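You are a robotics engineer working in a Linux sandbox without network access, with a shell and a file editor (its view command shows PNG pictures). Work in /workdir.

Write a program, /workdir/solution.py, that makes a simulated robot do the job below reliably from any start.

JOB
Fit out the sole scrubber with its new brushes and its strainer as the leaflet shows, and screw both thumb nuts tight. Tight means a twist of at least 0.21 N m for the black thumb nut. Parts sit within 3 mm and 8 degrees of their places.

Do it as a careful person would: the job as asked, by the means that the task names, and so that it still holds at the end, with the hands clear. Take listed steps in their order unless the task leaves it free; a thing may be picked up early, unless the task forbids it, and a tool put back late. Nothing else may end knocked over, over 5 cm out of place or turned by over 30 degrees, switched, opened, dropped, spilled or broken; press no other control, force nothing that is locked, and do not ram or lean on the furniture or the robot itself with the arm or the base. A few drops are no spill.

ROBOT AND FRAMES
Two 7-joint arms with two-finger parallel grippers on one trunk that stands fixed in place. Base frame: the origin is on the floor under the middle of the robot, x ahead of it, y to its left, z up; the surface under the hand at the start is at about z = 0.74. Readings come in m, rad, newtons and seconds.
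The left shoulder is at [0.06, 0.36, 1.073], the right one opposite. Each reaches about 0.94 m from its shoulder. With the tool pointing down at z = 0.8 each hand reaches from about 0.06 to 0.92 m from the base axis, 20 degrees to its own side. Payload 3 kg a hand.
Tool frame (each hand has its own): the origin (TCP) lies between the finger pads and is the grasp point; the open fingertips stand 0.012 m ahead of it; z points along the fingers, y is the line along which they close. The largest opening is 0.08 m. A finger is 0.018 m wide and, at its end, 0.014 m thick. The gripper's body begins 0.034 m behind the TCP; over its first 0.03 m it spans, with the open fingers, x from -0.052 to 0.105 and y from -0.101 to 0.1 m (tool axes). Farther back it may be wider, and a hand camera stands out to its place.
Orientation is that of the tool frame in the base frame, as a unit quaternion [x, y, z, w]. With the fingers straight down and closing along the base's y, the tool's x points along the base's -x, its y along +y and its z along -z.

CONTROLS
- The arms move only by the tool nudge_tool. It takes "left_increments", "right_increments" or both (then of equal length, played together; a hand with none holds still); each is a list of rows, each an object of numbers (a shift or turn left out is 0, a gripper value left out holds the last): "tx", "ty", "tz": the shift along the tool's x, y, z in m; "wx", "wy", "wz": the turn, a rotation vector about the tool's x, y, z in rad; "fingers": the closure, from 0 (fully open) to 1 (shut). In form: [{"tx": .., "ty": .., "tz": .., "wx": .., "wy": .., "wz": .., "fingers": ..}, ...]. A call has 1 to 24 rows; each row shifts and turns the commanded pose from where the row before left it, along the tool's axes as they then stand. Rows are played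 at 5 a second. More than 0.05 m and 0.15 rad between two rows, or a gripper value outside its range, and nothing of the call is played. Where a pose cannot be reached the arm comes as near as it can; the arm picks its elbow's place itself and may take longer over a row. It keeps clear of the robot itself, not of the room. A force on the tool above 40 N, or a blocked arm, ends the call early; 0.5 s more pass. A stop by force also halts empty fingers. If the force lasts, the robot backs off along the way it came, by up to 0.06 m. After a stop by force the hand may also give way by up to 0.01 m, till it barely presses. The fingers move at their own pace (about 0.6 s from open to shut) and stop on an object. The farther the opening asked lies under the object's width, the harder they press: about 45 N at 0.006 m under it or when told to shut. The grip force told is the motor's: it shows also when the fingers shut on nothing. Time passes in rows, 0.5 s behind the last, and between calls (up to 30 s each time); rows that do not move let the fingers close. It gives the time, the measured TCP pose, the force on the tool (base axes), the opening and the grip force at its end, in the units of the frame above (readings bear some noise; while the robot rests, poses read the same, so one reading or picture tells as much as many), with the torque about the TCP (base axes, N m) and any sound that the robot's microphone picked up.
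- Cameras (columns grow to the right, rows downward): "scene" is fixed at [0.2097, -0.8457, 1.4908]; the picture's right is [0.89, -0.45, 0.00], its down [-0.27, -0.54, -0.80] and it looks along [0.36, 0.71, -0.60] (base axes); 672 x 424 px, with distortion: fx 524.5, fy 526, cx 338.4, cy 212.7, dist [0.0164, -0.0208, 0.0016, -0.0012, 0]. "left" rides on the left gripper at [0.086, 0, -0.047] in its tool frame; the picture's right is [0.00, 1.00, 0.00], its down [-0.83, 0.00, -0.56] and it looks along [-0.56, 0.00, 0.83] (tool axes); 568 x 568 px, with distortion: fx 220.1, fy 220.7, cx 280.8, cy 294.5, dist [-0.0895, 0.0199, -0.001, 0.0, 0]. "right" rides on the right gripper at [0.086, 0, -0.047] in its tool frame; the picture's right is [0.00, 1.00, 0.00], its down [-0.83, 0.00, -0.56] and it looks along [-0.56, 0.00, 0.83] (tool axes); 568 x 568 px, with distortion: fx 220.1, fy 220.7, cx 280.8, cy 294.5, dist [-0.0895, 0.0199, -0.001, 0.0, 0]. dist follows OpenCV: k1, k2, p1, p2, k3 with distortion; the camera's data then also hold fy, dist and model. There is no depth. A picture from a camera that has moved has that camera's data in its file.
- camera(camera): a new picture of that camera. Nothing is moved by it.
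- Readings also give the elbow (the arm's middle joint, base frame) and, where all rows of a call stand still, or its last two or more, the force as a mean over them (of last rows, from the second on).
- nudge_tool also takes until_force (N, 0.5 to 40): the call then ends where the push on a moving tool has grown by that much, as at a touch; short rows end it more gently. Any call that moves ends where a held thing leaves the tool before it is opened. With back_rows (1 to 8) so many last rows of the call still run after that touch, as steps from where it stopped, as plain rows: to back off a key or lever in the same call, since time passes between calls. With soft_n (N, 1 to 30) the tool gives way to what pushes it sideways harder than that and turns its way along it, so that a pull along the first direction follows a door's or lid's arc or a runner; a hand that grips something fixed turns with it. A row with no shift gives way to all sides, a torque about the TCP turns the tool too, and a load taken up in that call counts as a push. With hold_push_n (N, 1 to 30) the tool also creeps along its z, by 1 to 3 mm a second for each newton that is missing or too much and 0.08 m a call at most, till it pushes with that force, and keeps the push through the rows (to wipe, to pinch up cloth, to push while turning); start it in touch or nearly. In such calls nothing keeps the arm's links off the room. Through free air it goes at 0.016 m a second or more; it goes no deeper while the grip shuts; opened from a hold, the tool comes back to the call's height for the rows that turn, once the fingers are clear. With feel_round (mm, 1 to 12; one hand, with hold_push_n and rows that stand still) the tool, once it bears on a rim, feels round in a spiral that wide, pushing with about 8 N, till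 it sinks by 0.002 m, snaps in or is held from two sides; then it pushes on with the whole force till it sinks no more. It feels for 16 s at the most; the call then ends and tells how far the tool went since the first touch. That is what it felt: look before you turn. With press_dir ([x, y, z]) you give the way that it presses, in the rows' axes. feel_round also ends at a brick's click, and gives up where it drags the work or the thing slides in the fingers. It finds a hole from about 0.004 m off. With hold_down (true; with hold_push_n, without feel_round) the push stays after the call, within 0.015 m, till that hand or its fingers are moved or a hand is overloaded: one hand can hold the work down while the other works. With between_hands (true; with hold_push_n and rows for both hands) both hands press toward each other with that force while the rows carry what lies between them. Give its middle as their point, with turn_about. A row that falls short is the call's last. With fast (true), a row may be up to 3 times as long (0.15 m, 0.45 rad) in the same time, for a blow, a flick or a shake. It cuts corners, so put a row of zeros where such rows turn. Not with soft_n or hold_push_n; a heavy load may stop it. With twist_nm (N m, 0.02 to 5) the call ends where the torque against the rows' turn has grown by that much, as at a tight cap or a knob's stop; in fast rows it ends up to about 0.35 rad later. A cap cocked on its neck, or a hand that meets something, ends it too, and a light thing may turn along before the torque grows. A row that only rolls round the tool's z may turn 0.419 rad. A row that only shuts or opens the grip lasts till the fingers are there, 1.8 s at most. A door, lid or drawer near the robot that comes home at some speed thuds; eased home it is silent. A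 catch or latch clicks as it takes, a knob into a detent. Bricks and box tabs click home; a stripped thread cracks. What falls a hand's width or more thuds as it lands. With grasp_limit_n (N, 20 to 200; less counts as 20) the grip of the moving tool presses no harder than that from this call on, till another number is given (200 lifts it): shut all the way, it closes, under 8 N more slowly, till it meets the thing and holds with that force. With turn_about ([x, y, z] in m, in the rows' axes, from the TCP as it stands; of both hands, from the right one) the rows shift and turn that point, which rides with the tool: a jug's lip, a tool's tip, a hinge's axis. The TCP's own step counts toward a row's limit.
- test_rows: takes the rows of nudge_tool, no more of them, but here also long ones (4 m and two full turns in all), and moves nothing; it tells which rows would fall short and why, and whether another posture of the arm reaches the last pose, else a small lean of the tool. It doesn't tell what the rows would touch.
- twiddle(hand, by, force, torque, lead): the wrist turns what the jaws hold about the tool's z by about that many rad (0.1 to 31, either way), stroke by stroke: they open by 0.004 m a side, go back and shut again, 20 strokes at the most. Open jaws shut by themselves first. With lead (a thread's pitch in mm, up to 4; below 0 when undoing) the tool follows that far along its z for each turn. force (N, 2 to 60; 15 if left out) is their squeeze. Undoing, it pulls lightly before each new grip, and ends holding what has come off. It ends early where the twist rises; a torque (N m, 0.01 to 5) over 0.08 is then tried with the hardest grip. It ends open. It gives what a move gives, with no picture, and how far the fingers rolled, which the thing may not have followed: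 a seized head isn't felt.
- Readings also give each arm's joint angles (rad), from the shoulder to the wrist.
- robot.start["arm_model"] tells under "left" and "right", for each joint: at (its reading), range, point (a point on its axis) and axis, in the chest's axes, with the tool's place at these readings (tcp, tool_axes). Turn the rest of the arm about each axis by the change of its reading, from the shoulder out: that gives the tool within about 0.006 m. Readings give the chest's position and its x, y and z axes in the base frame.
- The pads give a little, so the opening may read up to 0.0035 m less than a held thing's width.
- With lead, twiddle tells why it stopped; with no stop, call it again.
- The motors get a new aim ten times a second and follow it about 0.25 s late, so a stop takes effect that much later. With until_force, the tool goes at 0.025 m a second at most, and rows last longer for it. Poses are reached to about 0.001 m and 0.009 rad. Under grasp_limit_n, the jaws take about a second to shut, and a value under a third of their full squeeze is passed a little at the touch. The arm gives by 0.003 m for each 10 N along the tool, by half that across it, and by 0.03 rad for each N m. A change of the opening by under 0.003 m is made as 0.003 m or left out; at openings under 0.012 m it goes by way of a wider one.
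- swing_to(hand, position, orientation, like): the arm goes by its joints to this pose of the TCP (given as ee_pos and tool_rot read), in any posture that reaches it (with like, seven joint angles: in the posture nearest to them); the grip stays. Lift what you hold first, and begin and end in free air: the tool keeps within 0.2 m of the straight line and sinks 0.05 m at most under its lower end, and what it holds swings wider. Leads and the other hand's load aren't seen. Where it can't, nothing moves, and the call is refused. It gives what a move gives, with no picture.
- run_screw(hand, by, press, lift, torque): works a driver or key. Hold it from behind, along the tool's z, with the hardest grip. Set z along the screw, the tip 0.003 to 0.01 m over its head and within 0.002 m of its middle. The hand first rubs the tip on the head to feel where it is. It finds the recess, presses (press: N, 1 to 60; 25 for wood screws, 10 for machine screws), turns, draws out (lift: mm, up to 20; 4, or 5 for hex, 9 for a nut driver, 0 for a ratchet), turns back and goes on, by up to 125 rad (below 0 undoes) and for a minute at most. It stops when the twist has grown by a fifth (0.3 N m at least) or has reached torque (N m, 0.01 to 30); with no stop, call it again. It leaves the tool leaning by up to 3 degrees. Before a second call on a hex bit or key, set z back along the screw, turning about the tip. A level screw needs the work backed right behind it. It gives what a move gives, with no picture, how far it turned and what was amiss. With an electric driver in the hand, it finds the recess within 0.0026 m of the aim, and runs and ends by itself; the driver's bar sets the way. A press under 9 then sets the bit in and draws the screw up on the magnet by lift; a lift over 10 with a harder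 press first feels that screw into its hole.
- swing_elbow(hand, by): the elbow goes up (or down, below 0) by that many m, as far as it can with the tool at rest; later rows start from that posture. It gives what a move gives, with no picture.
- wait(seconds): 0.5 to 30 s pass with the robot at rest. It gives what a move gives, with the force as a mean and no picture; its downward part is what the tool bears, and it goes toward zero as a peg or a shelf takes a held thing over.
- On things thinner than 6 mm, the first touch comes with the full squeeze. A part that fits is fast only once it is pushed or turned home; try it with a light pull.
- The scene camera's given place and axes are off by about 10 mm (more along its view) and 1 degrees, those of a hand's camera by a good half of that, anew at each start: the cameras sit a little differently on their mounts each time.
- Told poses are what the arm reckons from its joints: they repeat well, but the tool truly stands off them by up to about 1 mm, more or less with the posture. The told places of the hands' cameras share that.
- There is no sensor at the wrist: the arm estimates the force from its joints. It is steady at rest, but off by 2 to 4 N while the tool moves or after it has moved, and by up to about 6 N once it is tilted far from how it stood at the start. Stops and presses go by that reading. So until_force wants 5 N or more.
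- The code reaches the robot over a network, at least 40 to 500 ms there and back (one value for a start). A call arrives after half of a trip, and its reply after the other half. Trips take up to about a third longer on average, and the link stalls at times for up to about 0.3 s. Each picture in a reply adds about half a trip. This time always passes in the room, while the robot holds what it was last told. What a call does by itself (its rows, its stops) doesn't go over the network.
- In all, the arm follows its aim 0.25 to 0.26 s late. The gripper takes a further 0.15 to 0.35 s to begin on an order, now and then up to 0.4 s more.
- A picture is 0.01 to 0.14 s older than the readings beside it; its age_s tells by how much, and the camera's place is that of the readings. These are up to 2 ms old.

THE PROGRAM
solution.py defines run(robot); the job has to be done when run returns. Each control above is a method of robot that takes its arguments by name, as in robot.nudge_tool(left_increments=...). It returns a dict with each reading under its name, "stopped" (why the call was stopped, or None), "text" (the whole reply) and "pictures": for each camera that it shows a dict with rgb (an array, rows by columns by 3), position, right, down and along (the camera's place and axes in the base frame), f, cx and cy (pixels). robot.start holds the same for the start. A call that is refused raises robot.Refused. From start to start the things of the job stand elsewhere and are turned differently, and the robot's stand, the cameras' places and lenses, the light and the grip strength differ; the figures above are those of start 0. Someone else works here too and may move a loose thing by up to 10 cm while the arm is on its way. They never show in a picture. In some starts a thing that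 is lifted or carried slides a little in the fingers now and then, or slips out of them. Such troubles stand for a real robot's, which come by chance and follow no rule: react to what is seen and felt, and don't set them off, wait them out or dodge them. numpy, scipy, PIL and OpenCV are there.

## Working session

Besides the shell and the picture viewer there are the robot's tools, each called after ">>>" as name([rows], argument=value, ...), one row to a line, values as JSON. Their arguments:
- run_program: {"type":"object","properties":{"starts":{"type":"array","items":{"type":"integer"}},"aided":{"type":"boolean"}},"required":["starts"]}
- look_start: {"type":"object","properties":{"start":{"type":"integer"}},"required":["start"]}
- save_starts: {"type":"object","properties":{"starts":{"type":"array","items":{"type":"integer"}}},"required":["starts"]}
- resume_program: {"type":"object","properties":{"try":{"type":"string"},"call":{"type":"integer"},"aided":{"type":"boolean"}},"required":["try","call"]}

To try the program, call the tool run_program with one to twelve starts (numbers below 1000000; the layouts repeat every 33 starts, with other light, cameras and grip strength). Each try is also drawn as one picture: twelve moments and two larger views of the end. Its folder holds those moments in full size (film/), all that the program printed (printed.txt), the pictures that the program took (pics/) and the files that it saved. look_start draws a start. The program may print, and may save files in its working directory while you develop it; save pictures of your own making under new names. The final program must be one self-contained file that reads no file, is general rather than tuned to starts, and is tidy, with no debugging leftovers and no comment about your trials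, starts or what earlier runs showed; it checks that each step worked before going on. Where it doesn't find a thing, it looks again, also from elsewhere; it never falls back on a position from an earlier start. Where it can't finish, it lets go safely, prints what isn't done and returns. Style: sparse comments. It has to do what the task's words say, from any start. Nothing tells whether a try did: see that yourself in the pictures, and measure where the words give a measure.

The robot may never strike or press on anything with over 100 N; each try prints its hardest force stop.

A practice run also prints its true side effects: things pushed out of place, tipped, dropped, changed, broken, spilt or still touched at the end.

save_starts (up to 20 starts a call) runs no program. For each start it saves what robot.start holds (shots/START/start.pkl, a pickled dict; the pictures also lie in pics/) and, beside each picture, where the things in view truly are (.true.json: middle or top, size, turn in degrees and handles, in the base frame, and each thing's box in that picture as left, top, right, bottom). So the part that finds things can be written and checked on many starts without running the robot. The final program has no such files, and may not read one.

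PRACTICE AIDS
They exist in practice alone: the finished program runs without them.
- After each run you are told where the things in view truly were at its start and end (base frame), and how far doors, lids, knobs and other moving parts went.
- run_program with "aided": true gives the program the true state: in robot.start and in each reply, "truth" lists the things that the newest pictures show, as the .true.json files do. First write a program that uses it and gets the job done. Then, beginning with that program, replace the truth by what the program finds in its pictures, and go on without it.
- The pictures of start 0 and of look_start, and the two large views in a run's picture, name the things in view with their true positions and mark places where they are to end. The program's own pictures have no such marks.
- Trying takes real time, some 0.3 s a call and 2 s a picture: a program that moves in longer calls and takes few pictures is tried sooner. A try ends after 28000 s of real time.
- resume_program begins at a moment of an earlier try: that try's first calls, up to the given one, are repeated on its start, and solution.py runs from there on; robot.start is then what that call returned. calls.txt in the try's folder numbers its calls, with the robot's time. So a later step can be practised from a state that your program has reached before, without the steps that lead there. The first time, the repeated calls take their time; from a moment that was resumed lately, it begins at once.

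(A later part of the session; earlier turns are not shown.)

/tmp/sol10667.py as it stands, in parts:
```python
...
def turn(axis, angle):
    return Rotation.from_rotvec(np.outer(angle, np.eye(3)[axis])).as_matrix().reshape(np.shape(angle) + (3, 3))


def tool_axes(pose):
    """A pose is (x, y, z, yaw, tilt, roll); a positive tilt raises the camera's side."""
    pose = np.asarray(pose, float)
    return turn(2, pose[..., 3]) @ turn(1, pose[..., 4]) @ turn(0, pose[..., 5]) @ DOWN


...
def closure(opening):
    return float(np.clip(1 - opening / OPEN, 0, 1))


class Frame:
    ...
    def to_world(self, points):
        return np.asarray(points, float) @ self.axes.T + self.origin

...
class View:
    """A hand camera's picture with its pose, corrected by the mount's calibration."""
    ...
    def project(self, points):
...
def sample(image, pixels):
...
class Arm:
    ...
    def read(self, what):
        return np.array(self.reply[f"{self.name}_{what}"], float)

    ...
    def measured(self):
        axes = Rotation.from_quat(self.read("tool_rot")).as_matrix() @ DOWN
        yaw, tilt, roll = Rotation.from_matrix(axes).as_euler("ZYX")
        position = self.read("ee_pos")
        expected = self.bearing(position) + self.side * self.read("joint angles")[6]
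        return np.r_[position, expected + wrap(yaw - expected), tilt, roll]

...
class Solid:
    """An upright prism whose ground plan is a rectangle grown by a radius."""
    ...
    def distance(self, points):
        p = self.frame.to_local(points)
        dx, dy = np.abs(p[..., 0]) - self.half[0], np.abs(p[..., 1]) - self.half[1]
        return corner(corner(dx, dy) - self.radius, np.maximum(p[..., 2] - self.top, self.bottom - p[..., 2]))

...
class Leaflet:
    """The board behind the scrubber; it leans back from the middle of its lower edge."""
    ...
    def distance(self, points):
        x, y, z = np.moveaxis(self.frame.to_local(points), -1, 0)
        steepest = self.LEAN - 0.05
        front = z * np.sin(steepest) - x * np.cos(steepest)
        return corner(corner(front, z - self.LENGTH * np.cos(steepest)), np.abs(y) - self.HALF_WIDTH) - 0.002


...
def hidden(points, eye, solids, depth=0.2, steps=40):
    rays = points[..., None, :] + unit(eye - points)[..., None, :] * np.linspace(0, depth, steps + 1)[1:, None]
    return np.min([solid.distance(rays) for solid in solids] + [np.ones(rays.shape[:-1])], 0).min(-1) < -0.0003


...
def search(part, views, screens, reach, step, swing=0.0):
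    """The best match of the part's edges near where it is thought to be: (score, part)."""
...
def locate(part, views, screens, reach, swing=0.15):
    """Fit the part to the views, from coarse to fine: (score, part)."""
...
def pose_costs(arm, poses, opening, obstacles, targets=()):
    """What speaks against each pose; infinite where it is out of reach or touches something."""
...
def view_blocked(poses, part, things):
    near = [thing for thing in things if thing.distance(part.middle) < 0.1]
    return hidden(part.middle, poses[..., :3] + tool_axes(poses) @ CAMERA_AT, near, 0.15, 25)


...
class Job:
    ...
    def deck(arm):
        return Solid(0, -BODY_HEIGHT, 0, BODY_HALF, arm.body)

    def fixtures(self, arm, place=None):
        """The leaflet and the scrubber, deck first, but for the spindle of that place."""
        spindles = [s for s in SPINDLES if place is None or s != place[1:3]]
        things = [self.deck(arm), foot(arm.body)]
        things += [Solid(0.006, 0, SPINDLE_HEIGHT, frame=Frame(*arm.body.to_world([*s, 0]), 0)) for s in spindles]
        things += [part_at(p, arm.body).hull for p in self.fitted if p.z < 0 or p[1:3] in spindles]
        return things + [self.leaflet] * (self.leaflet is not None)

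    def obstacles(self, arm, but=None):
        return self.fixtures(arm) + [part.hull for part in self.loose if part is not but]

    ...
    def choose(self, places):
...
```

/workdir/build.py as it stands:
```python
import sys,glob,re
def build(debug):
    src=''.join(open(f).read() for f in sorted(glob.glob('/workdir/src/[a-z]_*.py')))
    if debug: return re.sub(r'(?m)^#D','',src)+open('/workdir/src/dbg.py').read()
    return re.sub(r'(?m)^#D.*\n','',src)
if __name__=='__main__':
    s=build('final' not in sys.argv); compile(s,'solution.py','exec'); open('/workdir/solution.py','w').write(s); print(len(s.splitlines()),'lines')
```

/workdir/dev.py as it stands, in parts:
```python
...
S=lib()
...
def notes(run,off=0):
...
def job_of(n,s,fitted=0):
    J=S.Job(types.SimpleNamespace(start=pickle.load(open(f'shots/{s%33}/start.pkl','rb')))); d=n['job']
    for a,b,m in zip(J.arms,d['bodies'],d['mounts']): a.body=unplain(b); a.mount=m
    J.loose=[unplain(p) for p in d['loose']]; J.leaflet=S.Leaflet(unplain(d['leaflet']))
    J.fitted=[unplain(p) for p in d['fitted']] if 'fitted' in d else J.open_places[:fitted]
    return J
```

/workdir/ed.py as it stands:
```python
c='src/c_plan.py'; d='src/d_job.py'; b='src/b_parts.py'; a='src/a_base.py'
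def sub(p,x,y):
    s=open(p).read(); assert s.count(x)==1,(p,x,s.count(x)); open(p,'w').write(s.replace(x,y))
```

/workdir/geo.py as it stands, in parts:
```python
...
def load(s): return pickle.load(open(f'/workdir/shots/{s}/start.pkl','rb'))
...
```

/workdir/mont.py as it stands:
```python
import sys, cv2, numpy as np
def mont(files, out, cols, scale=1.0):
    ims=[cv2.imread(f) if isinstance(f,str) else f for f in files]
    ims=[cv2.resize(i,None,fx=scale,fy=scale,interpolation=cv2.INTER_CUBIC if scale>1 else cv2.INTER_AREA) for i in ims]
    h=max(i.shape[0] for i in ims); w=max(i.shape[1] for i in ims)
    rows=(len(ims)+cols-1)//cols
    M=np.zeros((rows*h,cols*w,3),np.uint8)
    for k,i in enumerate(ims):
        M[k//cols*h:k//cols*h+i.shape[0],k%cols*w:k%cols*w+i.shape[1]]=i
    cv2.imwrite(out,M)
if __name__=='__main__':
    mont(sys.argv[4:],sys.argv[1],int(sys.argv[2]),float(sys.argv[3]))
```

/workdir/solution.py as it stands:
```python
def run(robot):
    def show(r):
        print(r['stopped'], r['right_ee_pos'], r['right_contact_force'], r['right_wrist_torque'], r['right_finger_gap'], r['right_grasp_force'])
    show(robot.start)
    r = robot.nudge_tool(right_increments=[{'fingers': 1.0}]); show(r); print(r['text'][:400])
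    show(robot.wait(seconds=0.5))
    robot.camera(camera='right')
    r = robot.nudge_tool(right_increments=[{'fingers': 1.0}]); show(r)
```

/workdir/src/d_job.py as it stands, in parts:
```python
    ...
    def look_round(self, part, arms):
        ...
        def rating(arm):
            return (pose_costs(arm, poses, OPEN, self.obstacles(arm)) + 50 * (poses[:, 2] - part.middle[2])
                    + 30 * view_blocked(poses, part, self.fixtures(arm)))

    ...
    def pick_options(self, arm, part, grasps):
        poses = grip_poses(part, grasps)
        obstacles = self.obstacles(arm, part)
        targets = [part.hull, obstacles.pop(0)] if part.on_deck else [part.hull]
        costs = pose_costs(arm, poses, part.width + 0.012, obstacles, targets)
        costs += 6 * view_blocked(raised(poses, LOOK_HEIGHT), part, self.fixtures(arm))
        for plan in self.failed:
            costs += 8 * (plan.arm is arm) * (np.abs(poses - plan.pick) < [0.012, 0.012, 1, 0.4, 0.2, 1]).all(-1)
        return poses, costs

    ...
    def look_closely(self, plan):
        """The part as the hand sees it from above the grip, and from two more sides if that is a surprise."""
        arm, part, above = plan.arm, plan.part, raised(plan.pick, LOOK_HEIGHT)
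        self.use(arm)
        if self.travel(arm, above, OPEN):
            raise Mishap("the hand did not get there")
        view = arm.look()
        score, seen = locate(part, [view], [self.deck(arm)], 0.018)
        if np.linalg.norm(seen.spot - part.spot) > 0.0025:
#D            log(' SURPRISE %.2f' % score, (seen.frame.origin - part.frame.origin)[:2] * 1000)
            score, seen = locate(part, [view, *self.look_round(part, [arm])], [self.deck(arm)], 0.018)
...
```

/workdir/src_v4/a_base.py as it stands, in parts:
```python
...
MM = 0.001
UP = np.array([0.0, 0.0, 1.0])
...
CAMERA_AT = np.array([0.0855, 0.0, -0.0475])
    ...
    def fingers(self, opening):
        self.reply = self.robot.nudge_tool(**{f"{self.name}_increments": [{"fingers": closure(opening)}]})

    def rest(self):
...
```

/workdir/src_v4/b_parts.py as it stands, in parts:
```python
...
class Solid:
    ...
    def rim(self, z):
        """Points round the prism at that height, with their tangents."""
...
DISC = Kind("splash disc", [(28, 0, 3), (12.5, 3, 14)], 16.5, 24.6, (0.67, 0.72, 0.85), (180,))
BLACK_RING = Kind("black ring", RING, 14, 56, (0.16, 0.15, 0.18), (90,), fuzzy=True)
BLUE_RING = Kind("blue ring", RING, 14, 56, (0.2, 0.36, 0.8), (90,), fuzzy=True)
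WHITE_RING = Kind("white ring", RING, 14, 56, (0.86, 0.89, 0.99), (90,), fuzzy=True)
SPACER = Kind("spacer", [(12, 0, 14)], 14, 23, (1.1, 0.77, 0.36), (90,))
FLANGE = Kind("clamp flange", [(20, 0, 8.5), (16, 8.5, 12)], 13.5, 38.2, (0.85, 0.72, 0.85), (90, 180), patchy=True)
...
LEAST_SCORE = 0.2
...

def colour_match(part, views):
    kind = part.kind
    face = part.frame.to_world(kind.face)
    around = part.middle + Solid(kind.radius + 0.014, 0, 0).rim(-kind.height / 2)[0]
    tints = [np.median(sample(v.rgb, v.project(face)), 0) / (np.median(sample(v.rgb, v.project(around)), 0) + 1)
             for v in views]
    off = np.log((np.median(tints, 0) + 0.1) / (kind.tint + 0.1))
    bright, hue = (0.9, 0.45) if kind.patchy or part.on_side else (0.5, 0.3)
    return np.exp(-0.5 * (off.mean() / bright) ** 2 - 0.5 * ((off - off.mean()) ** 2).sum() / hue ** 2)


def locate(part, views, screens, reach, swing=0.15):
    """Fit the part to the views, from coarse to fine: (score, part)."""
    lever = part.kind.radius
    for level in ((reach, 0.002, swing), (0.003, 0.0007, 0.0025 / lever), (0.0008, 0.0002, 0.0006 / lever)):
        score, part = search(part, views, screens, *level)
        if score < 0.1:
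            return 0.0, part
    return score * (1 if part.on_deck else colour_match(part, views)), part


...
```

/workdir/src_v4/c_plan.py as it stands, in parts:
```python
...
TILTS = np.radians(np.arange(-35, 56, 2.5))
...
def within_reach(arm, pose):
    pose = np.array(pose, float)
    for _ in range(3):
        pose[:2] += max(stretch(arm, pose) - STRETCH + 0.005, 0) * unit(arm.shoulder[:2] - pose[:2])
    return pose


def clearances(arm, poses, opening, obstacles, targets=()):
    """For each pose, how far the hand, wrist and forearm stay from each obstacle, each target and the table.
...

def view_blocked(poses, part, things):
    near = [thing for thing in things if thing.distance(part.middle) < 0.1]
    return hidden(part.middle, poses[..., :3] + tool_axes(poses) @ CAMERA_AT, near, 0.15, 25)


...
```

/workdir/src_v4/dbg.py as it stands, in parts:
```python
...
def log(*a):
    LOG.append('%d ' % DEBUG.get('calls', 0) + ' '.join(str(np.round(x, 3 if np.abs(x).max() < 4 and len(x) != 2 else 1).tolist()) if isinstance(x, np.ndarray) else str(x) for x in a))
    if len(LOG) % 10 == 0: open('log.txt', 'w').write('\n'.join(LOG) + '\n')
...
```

>>> resume_program(try="038_start157", call=245)

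```text
start 157: the program ran to its end; ended at 368 s after 4 calls; force stops 1, the hardest at 40 N; side effects: scrubber stiff1 is still touched; picture: runs/039_start157/film.png
truly, at the start (base frame, m): splash disc middle [0.466, -0.045, 0.747], turned -144.0 degrees; black brush ring middle [0.649, 0.305, 0.75], turned -88.0 degrees; orange spacer middle [0.705, 0.435, 0.747], turned 104.0 degrees; blue brush ring middle [0.751, 0.19, 0.75], turned -72.0 degrees; orange spacer middle [0.373, 0.324, 0.747], turned 19.0 degrees; white brush ring middle [0.551, 0.199, 0.75], turned -91.0 degrees; clamp flange middle [0.561, 0.397, 0.746], turned 134.0 degrees; red strip brush middle [0.357, 0.105, 0.757], turned -31.0 degrees; splash disc middle [0.766, 0.054, 0.747], turned -65.0 degrees; black brush ring middle [0.459, -0.158, 0.75], turned 24.0 degrees; orange spacer middle [0.701, -0.465, 0.747], turned -4.0 degrees; blue brush ring middle [0.528, -0.349, 0.75], turned -64.0 degrees; orange spacer middle [0.727, -0.032, 0.747], turned 57.0 degrees; white brush ring middle [0.628, -0.49, 0.75], turned -108.0 degrees; clamp flange middle [0.372, -0.448, 0.746], turned 119.0 degrees; red strip brush middle [0.73, -0.244, 0.757], turned -5.0 degrees
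truly, at the end (base frame, m): splash disc middle [0.635, -0.132, 0.797], turned -144.0 degrees; black brush ring middle [0.635, 0.032, 0.814], turned -98.0 degrees; orange spacer middle [0.705, 0.435, 0.747], turned 104.0 degrees; blue brush ring middle [0.751, 0.19, 0.75], turned -72.0 degrees; orange spacer middle [0.373, 0.324, 0.747], turned 19.0 degrees; white brush ring middle [0.551, 0.199, 0.75], turned -91.0 degrees; clamp flange middle [0.561, 0.397, 0.746], turned 134.0 degrees; red strip brush middle [0.636, -0.025, 0.796], turned -90.0 degrees; splash disc middle [0.635, 0.032, 0.797], turned -82.0 degrees; black brush ring middle [0.46, -0.158, 0.75], turned 25.0 degrees; orange spacer middle [0.701, -0.465, 0.747], turned -4.0 degrees; blue brush ring middle [0.528, -0.349, 0.75], turned -64.0 degrees; orange spacer middle [0.727, -0.032, 0.747], turned 57.0 degrees; white brush ring middle [0.628, -0.49, 0.75], turned -108.0 degrees; clamp flange middle [0.372, -0.448, 0.746], turned 119.0 degrees; red strip brush middle [0.634, -0.075, 0.796], turned -90.0 degrees
None [0.4605, -0.1582, 0.7525] [1.3, 0.4, 1.8] [-0.09, 0.14, 0.13] 0.068 0.0
stopped in row 1 (right hand): the force on the tool passed its limit at 40 N (the readings are from after the stop); the commanded pose is now the measured one [0.4603, -0.1585, 0.753] [1.8, 1.7, 0.3] [-0.28, 0.26, -0.19] 0.0648 0.3
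time_s: 366.0
left_ee_pos: [0.4803, 0.6204, 1.0393]
left_tool_rot: [-0.001, 1.0, -0.001, -0.002]
left_contact_force: [-0.2, -1.8, 1.0]
left_mean force: [0.1, -1.61, 1.43]
left_wrist_torque: [0.13, 0.01, 0.04]
left_finger_gap: 0.0796
left_grasp_force: 0.1
left_joint angles: [-0.443, -0.12, -0.108, 2.293, -0.016, 0.972, -0.541]
left_elbow: [0.0949, 0.3869, 1.3969]
right_ee_pos: [0.4603, -0.1585, 0.7
None [0.4605, -0.1579, 0.7525] [1.2, 0.4, 0.0] [-0.02, 0.0, -0.2] 0.0648 0.0
None [0.4605, -0.1578, 0.7525] [1.3, 0.3, -0.1] [0.0, -0.01, -0.19] 0.0548 22.1
```

```bash
cd /workdir && grep -h -B2 -A1 "at 40 N" runs/028_start117/log.txt runs/029_start104/log.txt runs/029_start110/log.txt | cut -c1-130; python - <<'E'
import glob,re,numpy as np,collections
D=collections.defaultdict(list)
for run in sorted(glob.glob('runs/03[0158]*')+glob.glob('runs/02[89]*')):
    for l in open(run+'/log.txt'):
        w=l.split()
        if w[-1] in('Place','STAGE'): kind=' '.join(w[1:-15])
        elif w[1]=='gap' and abs(float(w[2]))<3: D[kind].append([float(x) for x in re.search(r'\[(.*)\]',l).group(1).split(',')]+[float(w[2])])
for k,v in D.items():
    v=np.array(v); print(k,len(v),'z',np.percentile(v[:,2],[0,2,10,50,90,98,100]).round(1),'gap',np.percentile(v[:,3],[0,50,100]).round(1))
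E
```

```text
197 black ring left 0.0 [0.512, 0.497, 0.754, 0.0, 0.0, 0.0] [0.635, 0.13, 0.889, -0.175, 0.0, 0.0] Place
201  look 0.44 [-0.4, 0.5] q [-0.8, 0.2, 0.5, 2.5, -0.2, 0.5, -0.1] w 15
203   STOP stopped in row 17 (left hand): the force on the tool passed its limit at 40 N (the readings are from after the stop); t
203  DESCENT [-0.1, 0.9, 18.2, -0.0, 0.0, -4.0] [-1.0, -0.6, 2.6]
--
613  twiddle None 19.897 [0.635, -0.032, 0.926] 0.0483
614  twiddle None 15.708 [0.635, -0.032, 0.924] 0.0485
615  twiddle the force on the tool passed its limit at 40 N (the readings are from after the stop); the commanded pose is now the 
616  twiddle the twist at the wrist rose to the torque asked for 0.279 [0.635, -0.032, 0.925] 0.048
--
565  twiddle None 19.722 [0.634, 0.133, 0.927] 0.0477
566  twiddle None 15.708 [0.635, 0.132, 0.924] 0.0481
567  twiddle the force on the tool passed its limit at 40 N (the readings are from after the stop); the commanded pose is now the 
568  twiddle the twist at the wrist rose to the torque asked for 0.0 [0.635, 0.133, 0.924] 0.046
--
90  body [-0.4, 0.2] 0.0004 q [0.2, 0.2, 0.4, 2.2, -0.2, 0.7, 0.5] w 4
97  in [0.0, 0.0] [-0.367, 0.692, -0.256] 5 [-0.6, 0.2, 4.6]
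100   STOP stopped in row 1 (right hand): the force on the tool passed its limit at 40 N (the readings are from after the stop); t
104  seated 0.54 0.00
strainer 72 z [-1.7 -1.4 -0.9 -0.1  0.9  1.3  1.6] gap [-0.8 -0.3  0. ]
red strip brush 153 z [-1.9 -1.7 -1.3 -0.4  0.6  1.2  4.8] gap [-1.6 -1.1  0. ]
splash disc 136 z [-1.7 -1.3 -1.1 -0.2  0.8  1.1  1.2] gap [-0.7  0.1  0.8]
black ring 138 z [-1.7 -1.3 -0.8  0.1  0.9  1.3  1.6] gap [-1.4 -0.4  0.8]
spacer 275 z [-1.7 -1.5 -0.9  0.   0.8  1.1  1.4] gap [-1.1 -0.3  0.4]
blue ring 138 z [-1.4 -1.  -0.4  0.1  0.8  1.1  2.9] gap [-1.7 -0.1  0.8]
white ring 136 z [-1.2 -1.  -0.5  0.2  0.9  1.4  2. ] gap [-1.5  0.   0.7]
clamp flange 135 z [-1.4 -1.  -0.6  0.   1.   1.3  2.4] gap [-1.1  0.   1. ]
thumb nut 147 z [-1.8 -1.3 -0.8  0.2  1.1  1.4  1.6] gap [-2.1  0.2  0.9]
```

```bash
cd /workdir && python - <<'E'
from ed import *
sub(a,'''        self.reply = self.robot.nudge_tool(**{f"{self.name}_increments": [{"fingers": closure(opening)}]})
''','''        for _ in range(3):
            self.reply = self.robot.nudge_tool(**{f"{self.name}_increments": [{"fingers": closure(opening)}]})
            if not self.reply["stopped"]:
                return
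            self.pose = self.measured()
''')
s=open(b).read(); s=s.replace("RING, 14, 56,","RING, 15.5, 56,"); open(b,'w').write(s)
sub(b,'[(12, 0, 14)], 14, 23,','[(12, 0, 14)], 15, 23,')
sub(c,'''def view_blocked(poses, part, things):
    near = [thing for thing in things if thing.distance(part.middle) < 0.1]
    return hidden(part.middle, poses[..., :3] + tool_axes(poses) @ CAMERA_AT, near, 0.15, 25)
''','''def share_hidden(poses, part, things):
    """How much of the part the things hide from the hand's camera."""
    near = [thing for thing in things if thing.distance(part.middle) < 0.1]
    eyes = poses[..., :3] + tool_axes(poses) @ CAMERA_AT
    points = part.frame.to_world(part.kind.points[::len(part.kind.points) // 7]) + MM * UP
    return np.mean([hidden(point, eyes, near, 0.12, 15) for point in points], 0)
''')
sub(d,"+ 30 * view_blocked(poses, part, self.fixtures(arm)))","+ 60 * share_hidden(poses, part, self.fixtures(arm)))")
sub(d,"costs += 6 * view_blocked(","costs += 8 * share_hidden(")
sub(d,'''        """The part as the hand sees it from above the grip, and from two more sides if that is a surprise."""''','''        """The part as the hand sees it from above the grip, and from two more sides if that leaves a doubt."""''')
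sub(d,"        if np.linalg.norm(seen.spot - part.spot) > 0.0025:\n","        if score < LEAST_SCORE or np.linalg.norm(seen.spot - part.spot) > 0.0025:\n")
sub('src/dbg.py',"3 if np.abs(x).max() < 4 and len(x) != 2 else 1","3 if np.abs(x).max() < 4 and x.size != 2 else 1")
E
cat > t42.py <<'E'
from dev import *
import time
ns=notes('038_start162')
sv=[n for n in ns if n['label']=='survey']
J=job_of(sv[1],162); J.fitted=job_of(sv[2],162).fitted; J.loose=[p for p in J.loose if p.kind is S.NUT and p.spot[0]>0.7]
part=J.loose[0]; arm=J.arms[0]
V={n['call']:n.v for n in ns if n['label'] in('insp','pick') and n['call']>585}
for c in ([590],[590,631,634],[634],[776],[776,634]):
    s,p=S.locate(part,[V[k] for k in c],[J.deck(arm)],0.018); print(c,round(s,2),p.spot*1000)
t=time.time(); plan=J.choose(J.open_places); print(time.time()-t,plan.cost,plan.arm.name,plan.pick,plan.place)
for arm in J.arms:
    poses=np.array([(*part.middle + h * S.UP, yaw, tilt, 0) for h, yaw, tilt in S.product((0.1,0.145), S.YAWS, S.TILTS[::4])])
    sh=S.share_hidden(poses,part,J.fixtures(arm)); costs=S.pose_costs(arm,poses,0.08,J.obstacles(arm))+50*(poses[:,2]-part.middle[2])+60*sh
    for k in range(2):
        i=costs.argmin(); print(arm.name,poses[i],costs[i],sh[i]); costs[np.cos(poses[:,3]-poses[i,3])>0.3]=np.inf
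E
python t42.py
```

```text
[590] 0.0 [714.2    34.9   739.673]
[590, 631, 634] 0.24 [714.4    33.7   739.673]
[634] 0.22 [714.4    33.6   739.673]Traceback (most recent call last):
  File "/workdir/t42.py", line 9, in <module>
    s,p=S.locate(part,[V[k] for k in c],[J.deck(arm)],0.018); print(c,round(s,2),p.spot*1000)
                       ~^^^
KeyError: 776
```

```bash
cd /workdir && sed -i 's/for c in (\[590\],\[590,631,634\],\[634\],\[776\],\[776,634\]):/print(list(V))\nfor c in [[k] for k in V]:/; s/print(c,round(s,2),p.spot\*1000)/print(c,round(s,2),round(S.colour_match(p,[V[k] for k in c]),2),p.spot*1000,(V[c[0]].at-p.spot).round(2))/' t42.py && python t42.py
```

```text
[590, 631, 634, 675, 678, 683, 723, 728, 769, 772, 780, 783, 785, 827, 830, 833, 876, 879, 884, 926, 929, 970, 973]
[590] 0.0 0.85 [714.2    34.9   739.673] [-0.07  0.01  0.19]
[631] 0.0 0.54 [716.2    34.9   739.673] [-0.08  0.01  0.16]
[634] 0.22 0.65 [714.4    33.6   739.673] [-0.    0.09  0.15]
[675] 0.0 0.45 [716.2    34.9   739.673] [-0.08  0.01  0.16]
[678] 0.21 0.6 [714.     33.4   739.673] [0.   0.09 0.15]
[683] 0.0 0.79 [716.2    34.9   739.673] [-0.09  0.    0.19]
[723] 0.0 0.83 [716.2    34.9   739.673] [-0.08  0.01  0.16]
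[728] 0.12 0.37 [715.4    35.4   739.673] [-0.    0.09  0.15]
[769] 0.0 0.52 [716.2    34.9   739.673] [-0.08  0.01  0.16]
[772] 0.16 0.48 [713.8    33.6   739.673] [0.   0.09 0.15]
[780] 0.0 0.77 [716.2    34.9   739.673] [-0.08  0.01  0.16]
[783] 0.12 0.42 [719.7    40.6   739.673] [-0.    0.08  0.15]
[785] 0.11 0.55 [703.8    19.2   739.673] [0.11 0.02 0.13]
[827] 0.0 0.75 [716.2    34.9   739.673] [-0.08  0.01  0.17]
[830] 0.46 0.99 [715.5    35.8   739.673] [-0.03 -0.08  0.17]
[833] 0.0 0.89 [714.2    34.9   739.673] [-0.07  0.    0.18]
[876] 0.0 0.63 [716.2    34.9   739.673] [-0.08  0.01  0.16]
[879] 0.19 0.54 [714.2    33.8   739.673] [0.   0.09 0.15]
[884] 0.0 0.83 [716.2    34.9   739.673] [-0.08  0.    0.19]
[926] 0.0 0.83 [716.2    34.9   739.673] [-0.08  0.02  0.16]
[929] 0.11 0.38 [720.4    42.3   739.673] [-0.01  0.08  0.15]
[970] 0.0 0.58 [716.2    34.9   739.673] [-0.08  0.01  0.16]
[973] 0.07 0.23 [715.2    36.1   739.673] [0.   0.09 0.15]
3.339918851852417 5.251906550566228 left [ 0.72   0.035  0.76   0.     0.262 -0.14 ] None
left [ 0.716  0.035  0.849 -1.571 -0.087  0.   ] 5.92454804595405 0.0
left [0.716 0.035 0.849 1.222 0.087 0.   ] 6.969280840821862 0.0
right [ 0.716  0.035  0.849  1.396 -0.087  0.   ] 5.7657217771355045 0.0
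right [0.716 0.035 0.849 2.967 0.087 0.   ] 8.309414693843255 0.0
```

```bash
cd /workdir && python - <<'E'
from ed import *
sub(b,'''def colour_match(part, views):
    kind = part.kind
    face = part.frame.to_world(kind.face)
    around = part.middle + Solid(kind.radius + 0.014, 0, 0).rim(-kind.height / 2)[0]
    tints = [np.median(sample(v.rgb, v.project(face)), 0) / (np.median(sample(v.rgb, v.project(around)), 0) + 1)
             for v in views]
''','''def colour_at(view, points, screens):
    shown = ~hidden(points, view.at, screens)
    return np.median(sample(view.rgb, view.project(points[shown] if shown.any() else points)), 0)


def colour_match(part, views, screens):
    kind = part.kind
    face = part.frame.to_world(kind.face)
    around = part.middle + Solid(kind.radius + 0.014, 0, 0).rim(-kind.height / 2)[0]
    tints = [colour_at(view, face, screens) / (colour_at(view, around, screens) + 1) for view in views]
''')
sub(b,"colour_match(part, views)), part","colour_match(part, views, screens)), part")
E
sed -i 's/S.colour_match(p,\[V\[k\] for k in c\])/S.colour_match(p,[V[k] for k in c],[J.deck(arm)])/' t42.py; python t42.py | grep -v "\] 0.0 "; python build.py
```

```text
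[590, 631, 634, 675, 678, 683, 723, 728, 769, 772, 780, 783, 785, 827, 830, 833, 876, 879, 884, 926, 929, 970, 973]
[634] 0.28 0.84 [714.4    33.6   739.673] [-0.    0.09  0.15]
[678] 0.29 0.83 [714.     33.4   739.673] [0.   0.09 0.15]
[728] 0.28 0.88 [715.4    35.4   739.673] [-0.    0.09  0.15]
[772] 0.26 0.79 [713.8    33.6   739.673] [0.   0.09 0.15]
[783] 0.24 0.82 [719.7    40.6   739.673] [-0.    0.08  0.15]
[785] 0.12 0.61 [703.8    19.2   739.673] [0.11 0.02 0.13]
[830] 0.45 0.96 [715.5    35.8   739.673] [-0.03 -0.08  0.17]
[879] 0.28 0.82 [714.2    33.8   739.673] [0.   0.09 0.15]
[929] 0.23 0.77 [720.4    42.3   739.673] [-0.01  0.08  0.15]
[973] 0.27 0.84 [715.2    36.1   739.673] [0.   0.09 0.15]
3.314969778060913 5.251906550566228 left [ 0.72   0.035  0.76   0.     0.262 -0.14 ] None
left [ 0.716  0.035  0.849 -1.571 -0.087  0.   ] 5.92454804595405 0.0
left [0.716 0.035 0.849 1.222 0.087 0.   ] 6.969280840821862 0.0
right [ 0.716  0.035  0.849  1.396 -0.087  0.   ] 5.7657217771355045 0.0
right [0.716 0.035 0.849 2.967 0.087 0.   ] 8.309414693843255 0.0
1457 lines
```

>>> run_program(starts=[162,157,195])

```text
start 162: the program ran to its end; ended at 1517 s after 643 calls; force stops 0; side effects: none; picture: runs/040_start162/film.png
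truly, at the start (base frame, m): splash disc middle [0.488, 0.217, 0.747], turned -171.0 degrees; black brush ring middle [0.717, 0.486, 0.75], turned 64.0 degrees; orange spacer middle [0.918, 0.378, 0.747], turned -171.0 degrees; blue brush ring middle [0.389, 0.263, 0.75], turned -177.0 degrees; orange spacer middle [0.346, 0.387, 0.747], turned 122.0 degrees; white brush ring middle [0.685, 0.374, 0.75], turned -172.0 degrees; clamp flange middle [0.567, 0.385, 0.746], turned 18.0 degrees; red strip brush middle [0.74, 0.191, 0.757], turned -167.0 degrees; splash disc middle [0.451, 0.072, 0.747], turned -162.0 degrees; black brush ring middle [0.792, -0.386, 0.75], turned 177.0 degrees; orange spacer middle [0.581, -0.374, 0.747], turned -88.0 degrees; blue brush ring middle [0.477, -0.317, 0.75], turned -111.0 degrees; orange spacer middle [0.406, -0.007, 0.747], turned 151.0 degrees; white brush ring middle [0.515, -0.196, 0.75], turned -110.0 degrees; clamp flange middle [0.84, -0.268, 0.746], turned -24.0 degrees; red strip brush middle [0.628, -0.166, 0.757], turned -133.0 degrees
truly, at the end (base frame, m): splash disc middle [0.635, -0.032, 0.797], turned 178.0 degrees; black brush ring middle [0.635, 0.132, 0.814], turned 59.0 degrees; blue brush ring middle [0.635, 0.132, 0.848], turned 172.0 degrees; white brush ring middle [0.636, 0.132, 0.882], turned 178.0 degrees; clamp flange middle [0.635, 0.132, 0.898], turned 13.0 degrees; red strip brush middle [0.634, 0.075, 0.796], turned -90.0 degrees; splash disc middle [0.635, 0.132, 0.797], turned -162.0 degrees; black brush ring middle [0.635, -0.032, 0.814], turned -173.0 degrees; blue brush ring middle [0.635, -0.032, 0.848], turned -101.0 degrees; white brush ring middle [0.635, -0.033, 0.882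], turned -94.0 degrees; clamp flange middle [0.634, -0.032, 0.898], turned -26.0 degrees; red strip brush middle [0.636, 0.024, 0.796], turned -90.0 degrees; drain strainer middle [0.558, 0.05, 0.794], turned -105.0 degrees; black thumb nut middle [0.635, 0.132, 0.914], turned -56.0 degrees; black thumb nut middle [0.635, -0.032, 0.914], turned -15.0 degrees

start 157: the program ran to its end; ended at 1206 s after 563 calls; force stops 0; side effects: none; picture: runs/040_start157/film.png
truly, at the start (base frame, m): splash disc middle [0.466, -0.045, 0.747], turned -144.0 degrees; black brush ring middle [0.649, 0.305, 0.75], turned -88.0 degrees; orange spacer middle [0.705, 0.435, 0.747], turned 104.0 degrees; blue brush ring middle [0.751, 0.19, 0.75], turned -72.0 degrees; orange spacer middle [0.373, 0.324, 0.747], turned 19.0 degrees; white brush ring middle [0.551, 0.199, 0.75], turned -91.0 degrees; clamp flange middle [0.561, 0.397, 0.746], turned 134.0 degrees; red strip brush middle [0.357, 0.105, 0.757], turned -31.0 degrees; splash disc middle [0.766, 0.054, 0.747], turned -65.0 degrees; black brush ring middle [0.459, -0.158, 0.75], turned 24.0 degrees; orange spacer middle [0.701, -0.465, 0.747], turned -4.0 degrees; blue brush ring middle [0.528, -0.349, 0.75], turned -64.0 degrees; orange spacer middle [0.727, -0.032, 0.747], turned 57.0 degrees; white brush ring middle [0.628, -0.49, 0.75], turned -108.0 degrees; clamp flange middle [0.372, -0.448, 0.746], turned 119.0 degrees; red strip brush middle [0.73, -0.244, 0.757], turned -5.0 degrees
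truly, at the end (base frame, m): splash disc middle [0.635, -0.132, 0.797], turned -144.0 degrees; black brush ring middle [0.635, 0.032, 0.814], turned -99.0 degrees; blue brush ring middle [0.635, 0.032, 0.848], turned -83.0 degrees; white brush ring middle [0.635, 0.032, 0.882], turned -101.0 degrees; clamp flange middle [0.635, 0.032, 0.898], turned 125.0 degrees; red strip brush middle [0.636, -0.025, 0.796], turned -90.0 degrees; splash disc middle [0.635, 0.033, 0.797], turned -80.0 degrees; black brush ring middle [0.635, -0.132, 0.814], turned 24.0 degrees; orange spacer middle [0.635, -0.132, 0.831], turned 6.0 degrees; blue brush ring middle [0.635, -0.132, 0.848], turned -54.0 degrees; orange spacer middle [0.635, -0.132, 0.865], turned 66.0 degrees; white brush ring middle [0.636, -0.132, 0.882], turned -98.0 degrees; clamp flange middle [0.635, -0.132, 0.898], turned 128.0 degrees; red strip brush middle [0.634, -0.075, 0.796], turned -90.0 degrees; drain strainer middle [0.557, -0.05, 0.794], turned 142.0 degrees; black thumb nut middle [0.635, 0.032, 0.914], turned 98.0 degrees

start 195: the program ran to its end; ended at 1369 s after 619 calls; force stops 0; side effects: none; picture: runs/040_start195/film.png
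truly, at the start (base frame, m): splash disc middle [0.488, 0.217, 0.747], turned -171.0 degrees; black brush ring middle [0.717, 0.486, 0.75], turned 64.0 degrees; orange spacer middle [0.918, 0.378, 0.747], turned -171.0 degrees; blue brush ring middle [0.389, 0.263, 0.75], turned -177.0 degrees; orange spacer middle [0.346, 0.387, 0.747], turned 122.0 degrees; white brush ring middle [0.685, 0.374, 0.75], turned -172.0 degrees; clamp flange middle [0.567, 0.385, 0.746], turned 18.0 degrees; red strip brush middle [0.74, 0.191, 0.757], turned -167.0 degrees; splash disc middle [0.451, 0.072, 0.747], turned -162.0 degrees; black brush ring middle [0.792, -0.386, 0.75], turned 177.0 degrees; orange spacer middle [0.581, -0.374, 0.747], turned -88.0 degrees; blue brush ring middle [0.477, -0.317, 0.75], turned -111.0 degrees; orange spacer middle [0.406, -0.007, 0.747], turned 151.0 degrees; white brush ring middle [0.515, -0.196, 0.75], turned -110.0 degrees; clamp flange middle [0.84, -0.268, 0.746], turned -24.0 degrees; red strip brush middle [0.628, -0.166, 0.757], turned -133.0 degrees
truly, at the end (base frame, m): splash disc middle [0.635, -0.032, 0.797], turned 172.0 degrees; black brush ring middle [0.635, 0.132, 0.814], turned 55.0 degrees; white brush ring middle [0.635, 0.132, 0.882], turned 178.0 degrees; clamp flange middle [0.635, 0.132, 0.898], turned 8.0 degrees; red strip brush middle [0.634, 0.075, 0.796], turned -90.0 degrees; black brush ring middle [0.635, -0.032, 0.814], turned -174.0 degrees; blue brush ring middle [0.635, 0.132, 0.848], turned -101.0 degrees; white brush ring middle [0.635, -0.032, 0.882], turned -99.0 degrees; clamp flange middle [0.635, -0.032, 0.898], turned -44.0 degrees; black thumb nut middle [0.635, 0.132, 0.914],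 turned -54.0 degrees; black thumb nut middle [0.635, -0.032, 0.914], turned -18.0 degrees
```

```bash
cd /workdir && python ev.py 040; cat > t43.py <<'E'
from dev import *
import glob
ims=[]
for r in sorted(glob.glob('runs/035*')+glob.glob('runs/038*'))[2::3]:
    s=int(r.split('start')[1]); ns=notes(r); n=[n for n in ns if n['label']=='survey'][0]; J=job_of(n,s)
    views=[n.v for n in ns[:12]]
    up=S.turn(1,S.Leaflet.LEAN)@S.UP
    u,v=np.meshgrid(np.linspace(0.21,-0.21,380),np.linspace(0.3,0,270))
    P=J.leaflet.frame.to_world(u[...,None]*np.eye(3)[1]+v[...,None]*up)
    ns2=[n.v for n in ns if 'view' in n and n['call']<200]
    im=cv2.imread(r+'/pics/000_scene.png'); c=json.load(open(r+'/pics/000_scene.json'))
    V=S.View(dict(c,rgb=im),np.zeros(6))
    o=S.sample(V.rgb,V.project(P)).astype(np.uint8).copy(); cv2.putText(o,str(s),(4,262),0,0.6,(0,0,255),2); ims.append(o)
mont(ims,'v/a.png',4)
E
python t43.py
```

```text
== runs/040_start157 
524 thumb nut l0 (0.43,0.29) y0 t0>0 r0 peck
== runs/040_start162 
101 red strip brush r1 (0.66,-0.19) y-44 t10>10 r0 peck 
468 clamp flange r1 (0.84,-0.27) y30 t-10>-10 r0 thud MISHAP it slipped from the fingers; i i i i i S3/3 
586 thumb nut l5 (0.72,0.04) y0 t15>15 r0 STAGE SURPRISE 0.00 [-2.0, -0.0];
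== runs/040_start195 
127 red strip brush l16 (0.73,0.23) y-77 t-20>-20 r0 SHORT [0.483, -0.621, 1.037, 0.008, 0.004, 0.008] [0.48, -0.62, 1.04, ; peck peck peck 
511 thumb nut l0 (0.54,0.50) y0 t0>0 r0 peck peck peck peck peck peck peck 
571 thumb nut l6 (0.72,0.04) y0 t15>15 r-8 STAGE
```

View /workdir/v/a.png

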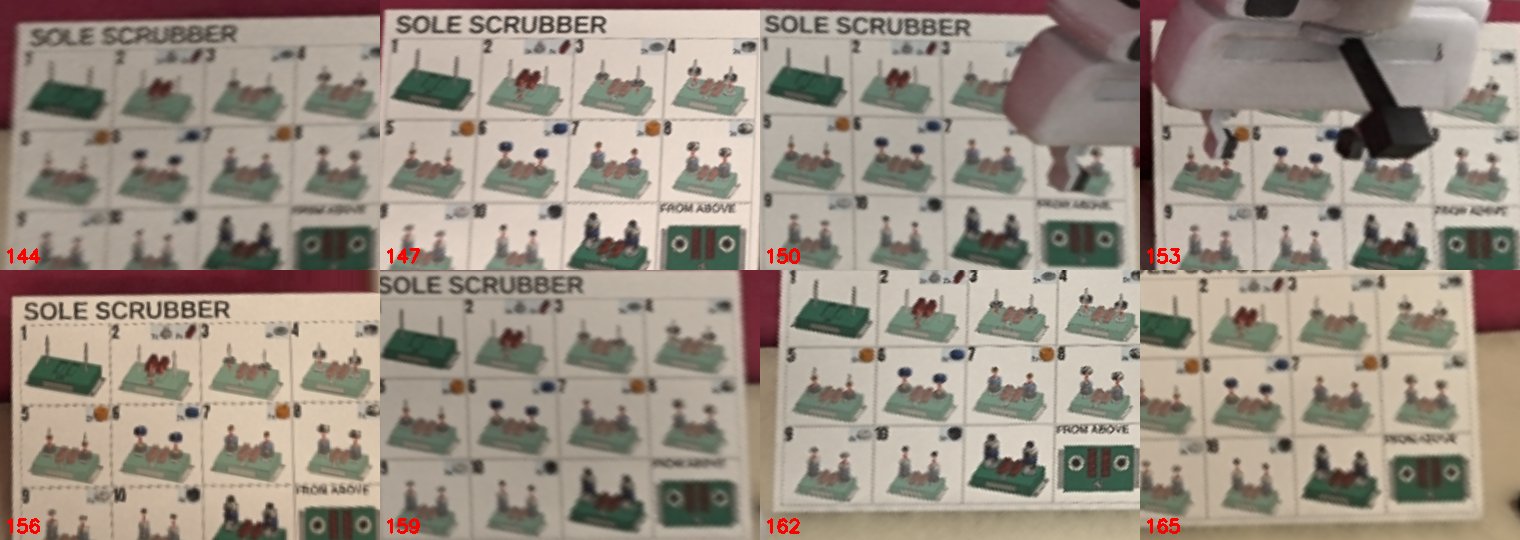

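```bash
cd /workdir && rm -rf src_v5 && cp -r src src_v5 && python build.py
```

```text
1457 lines
```

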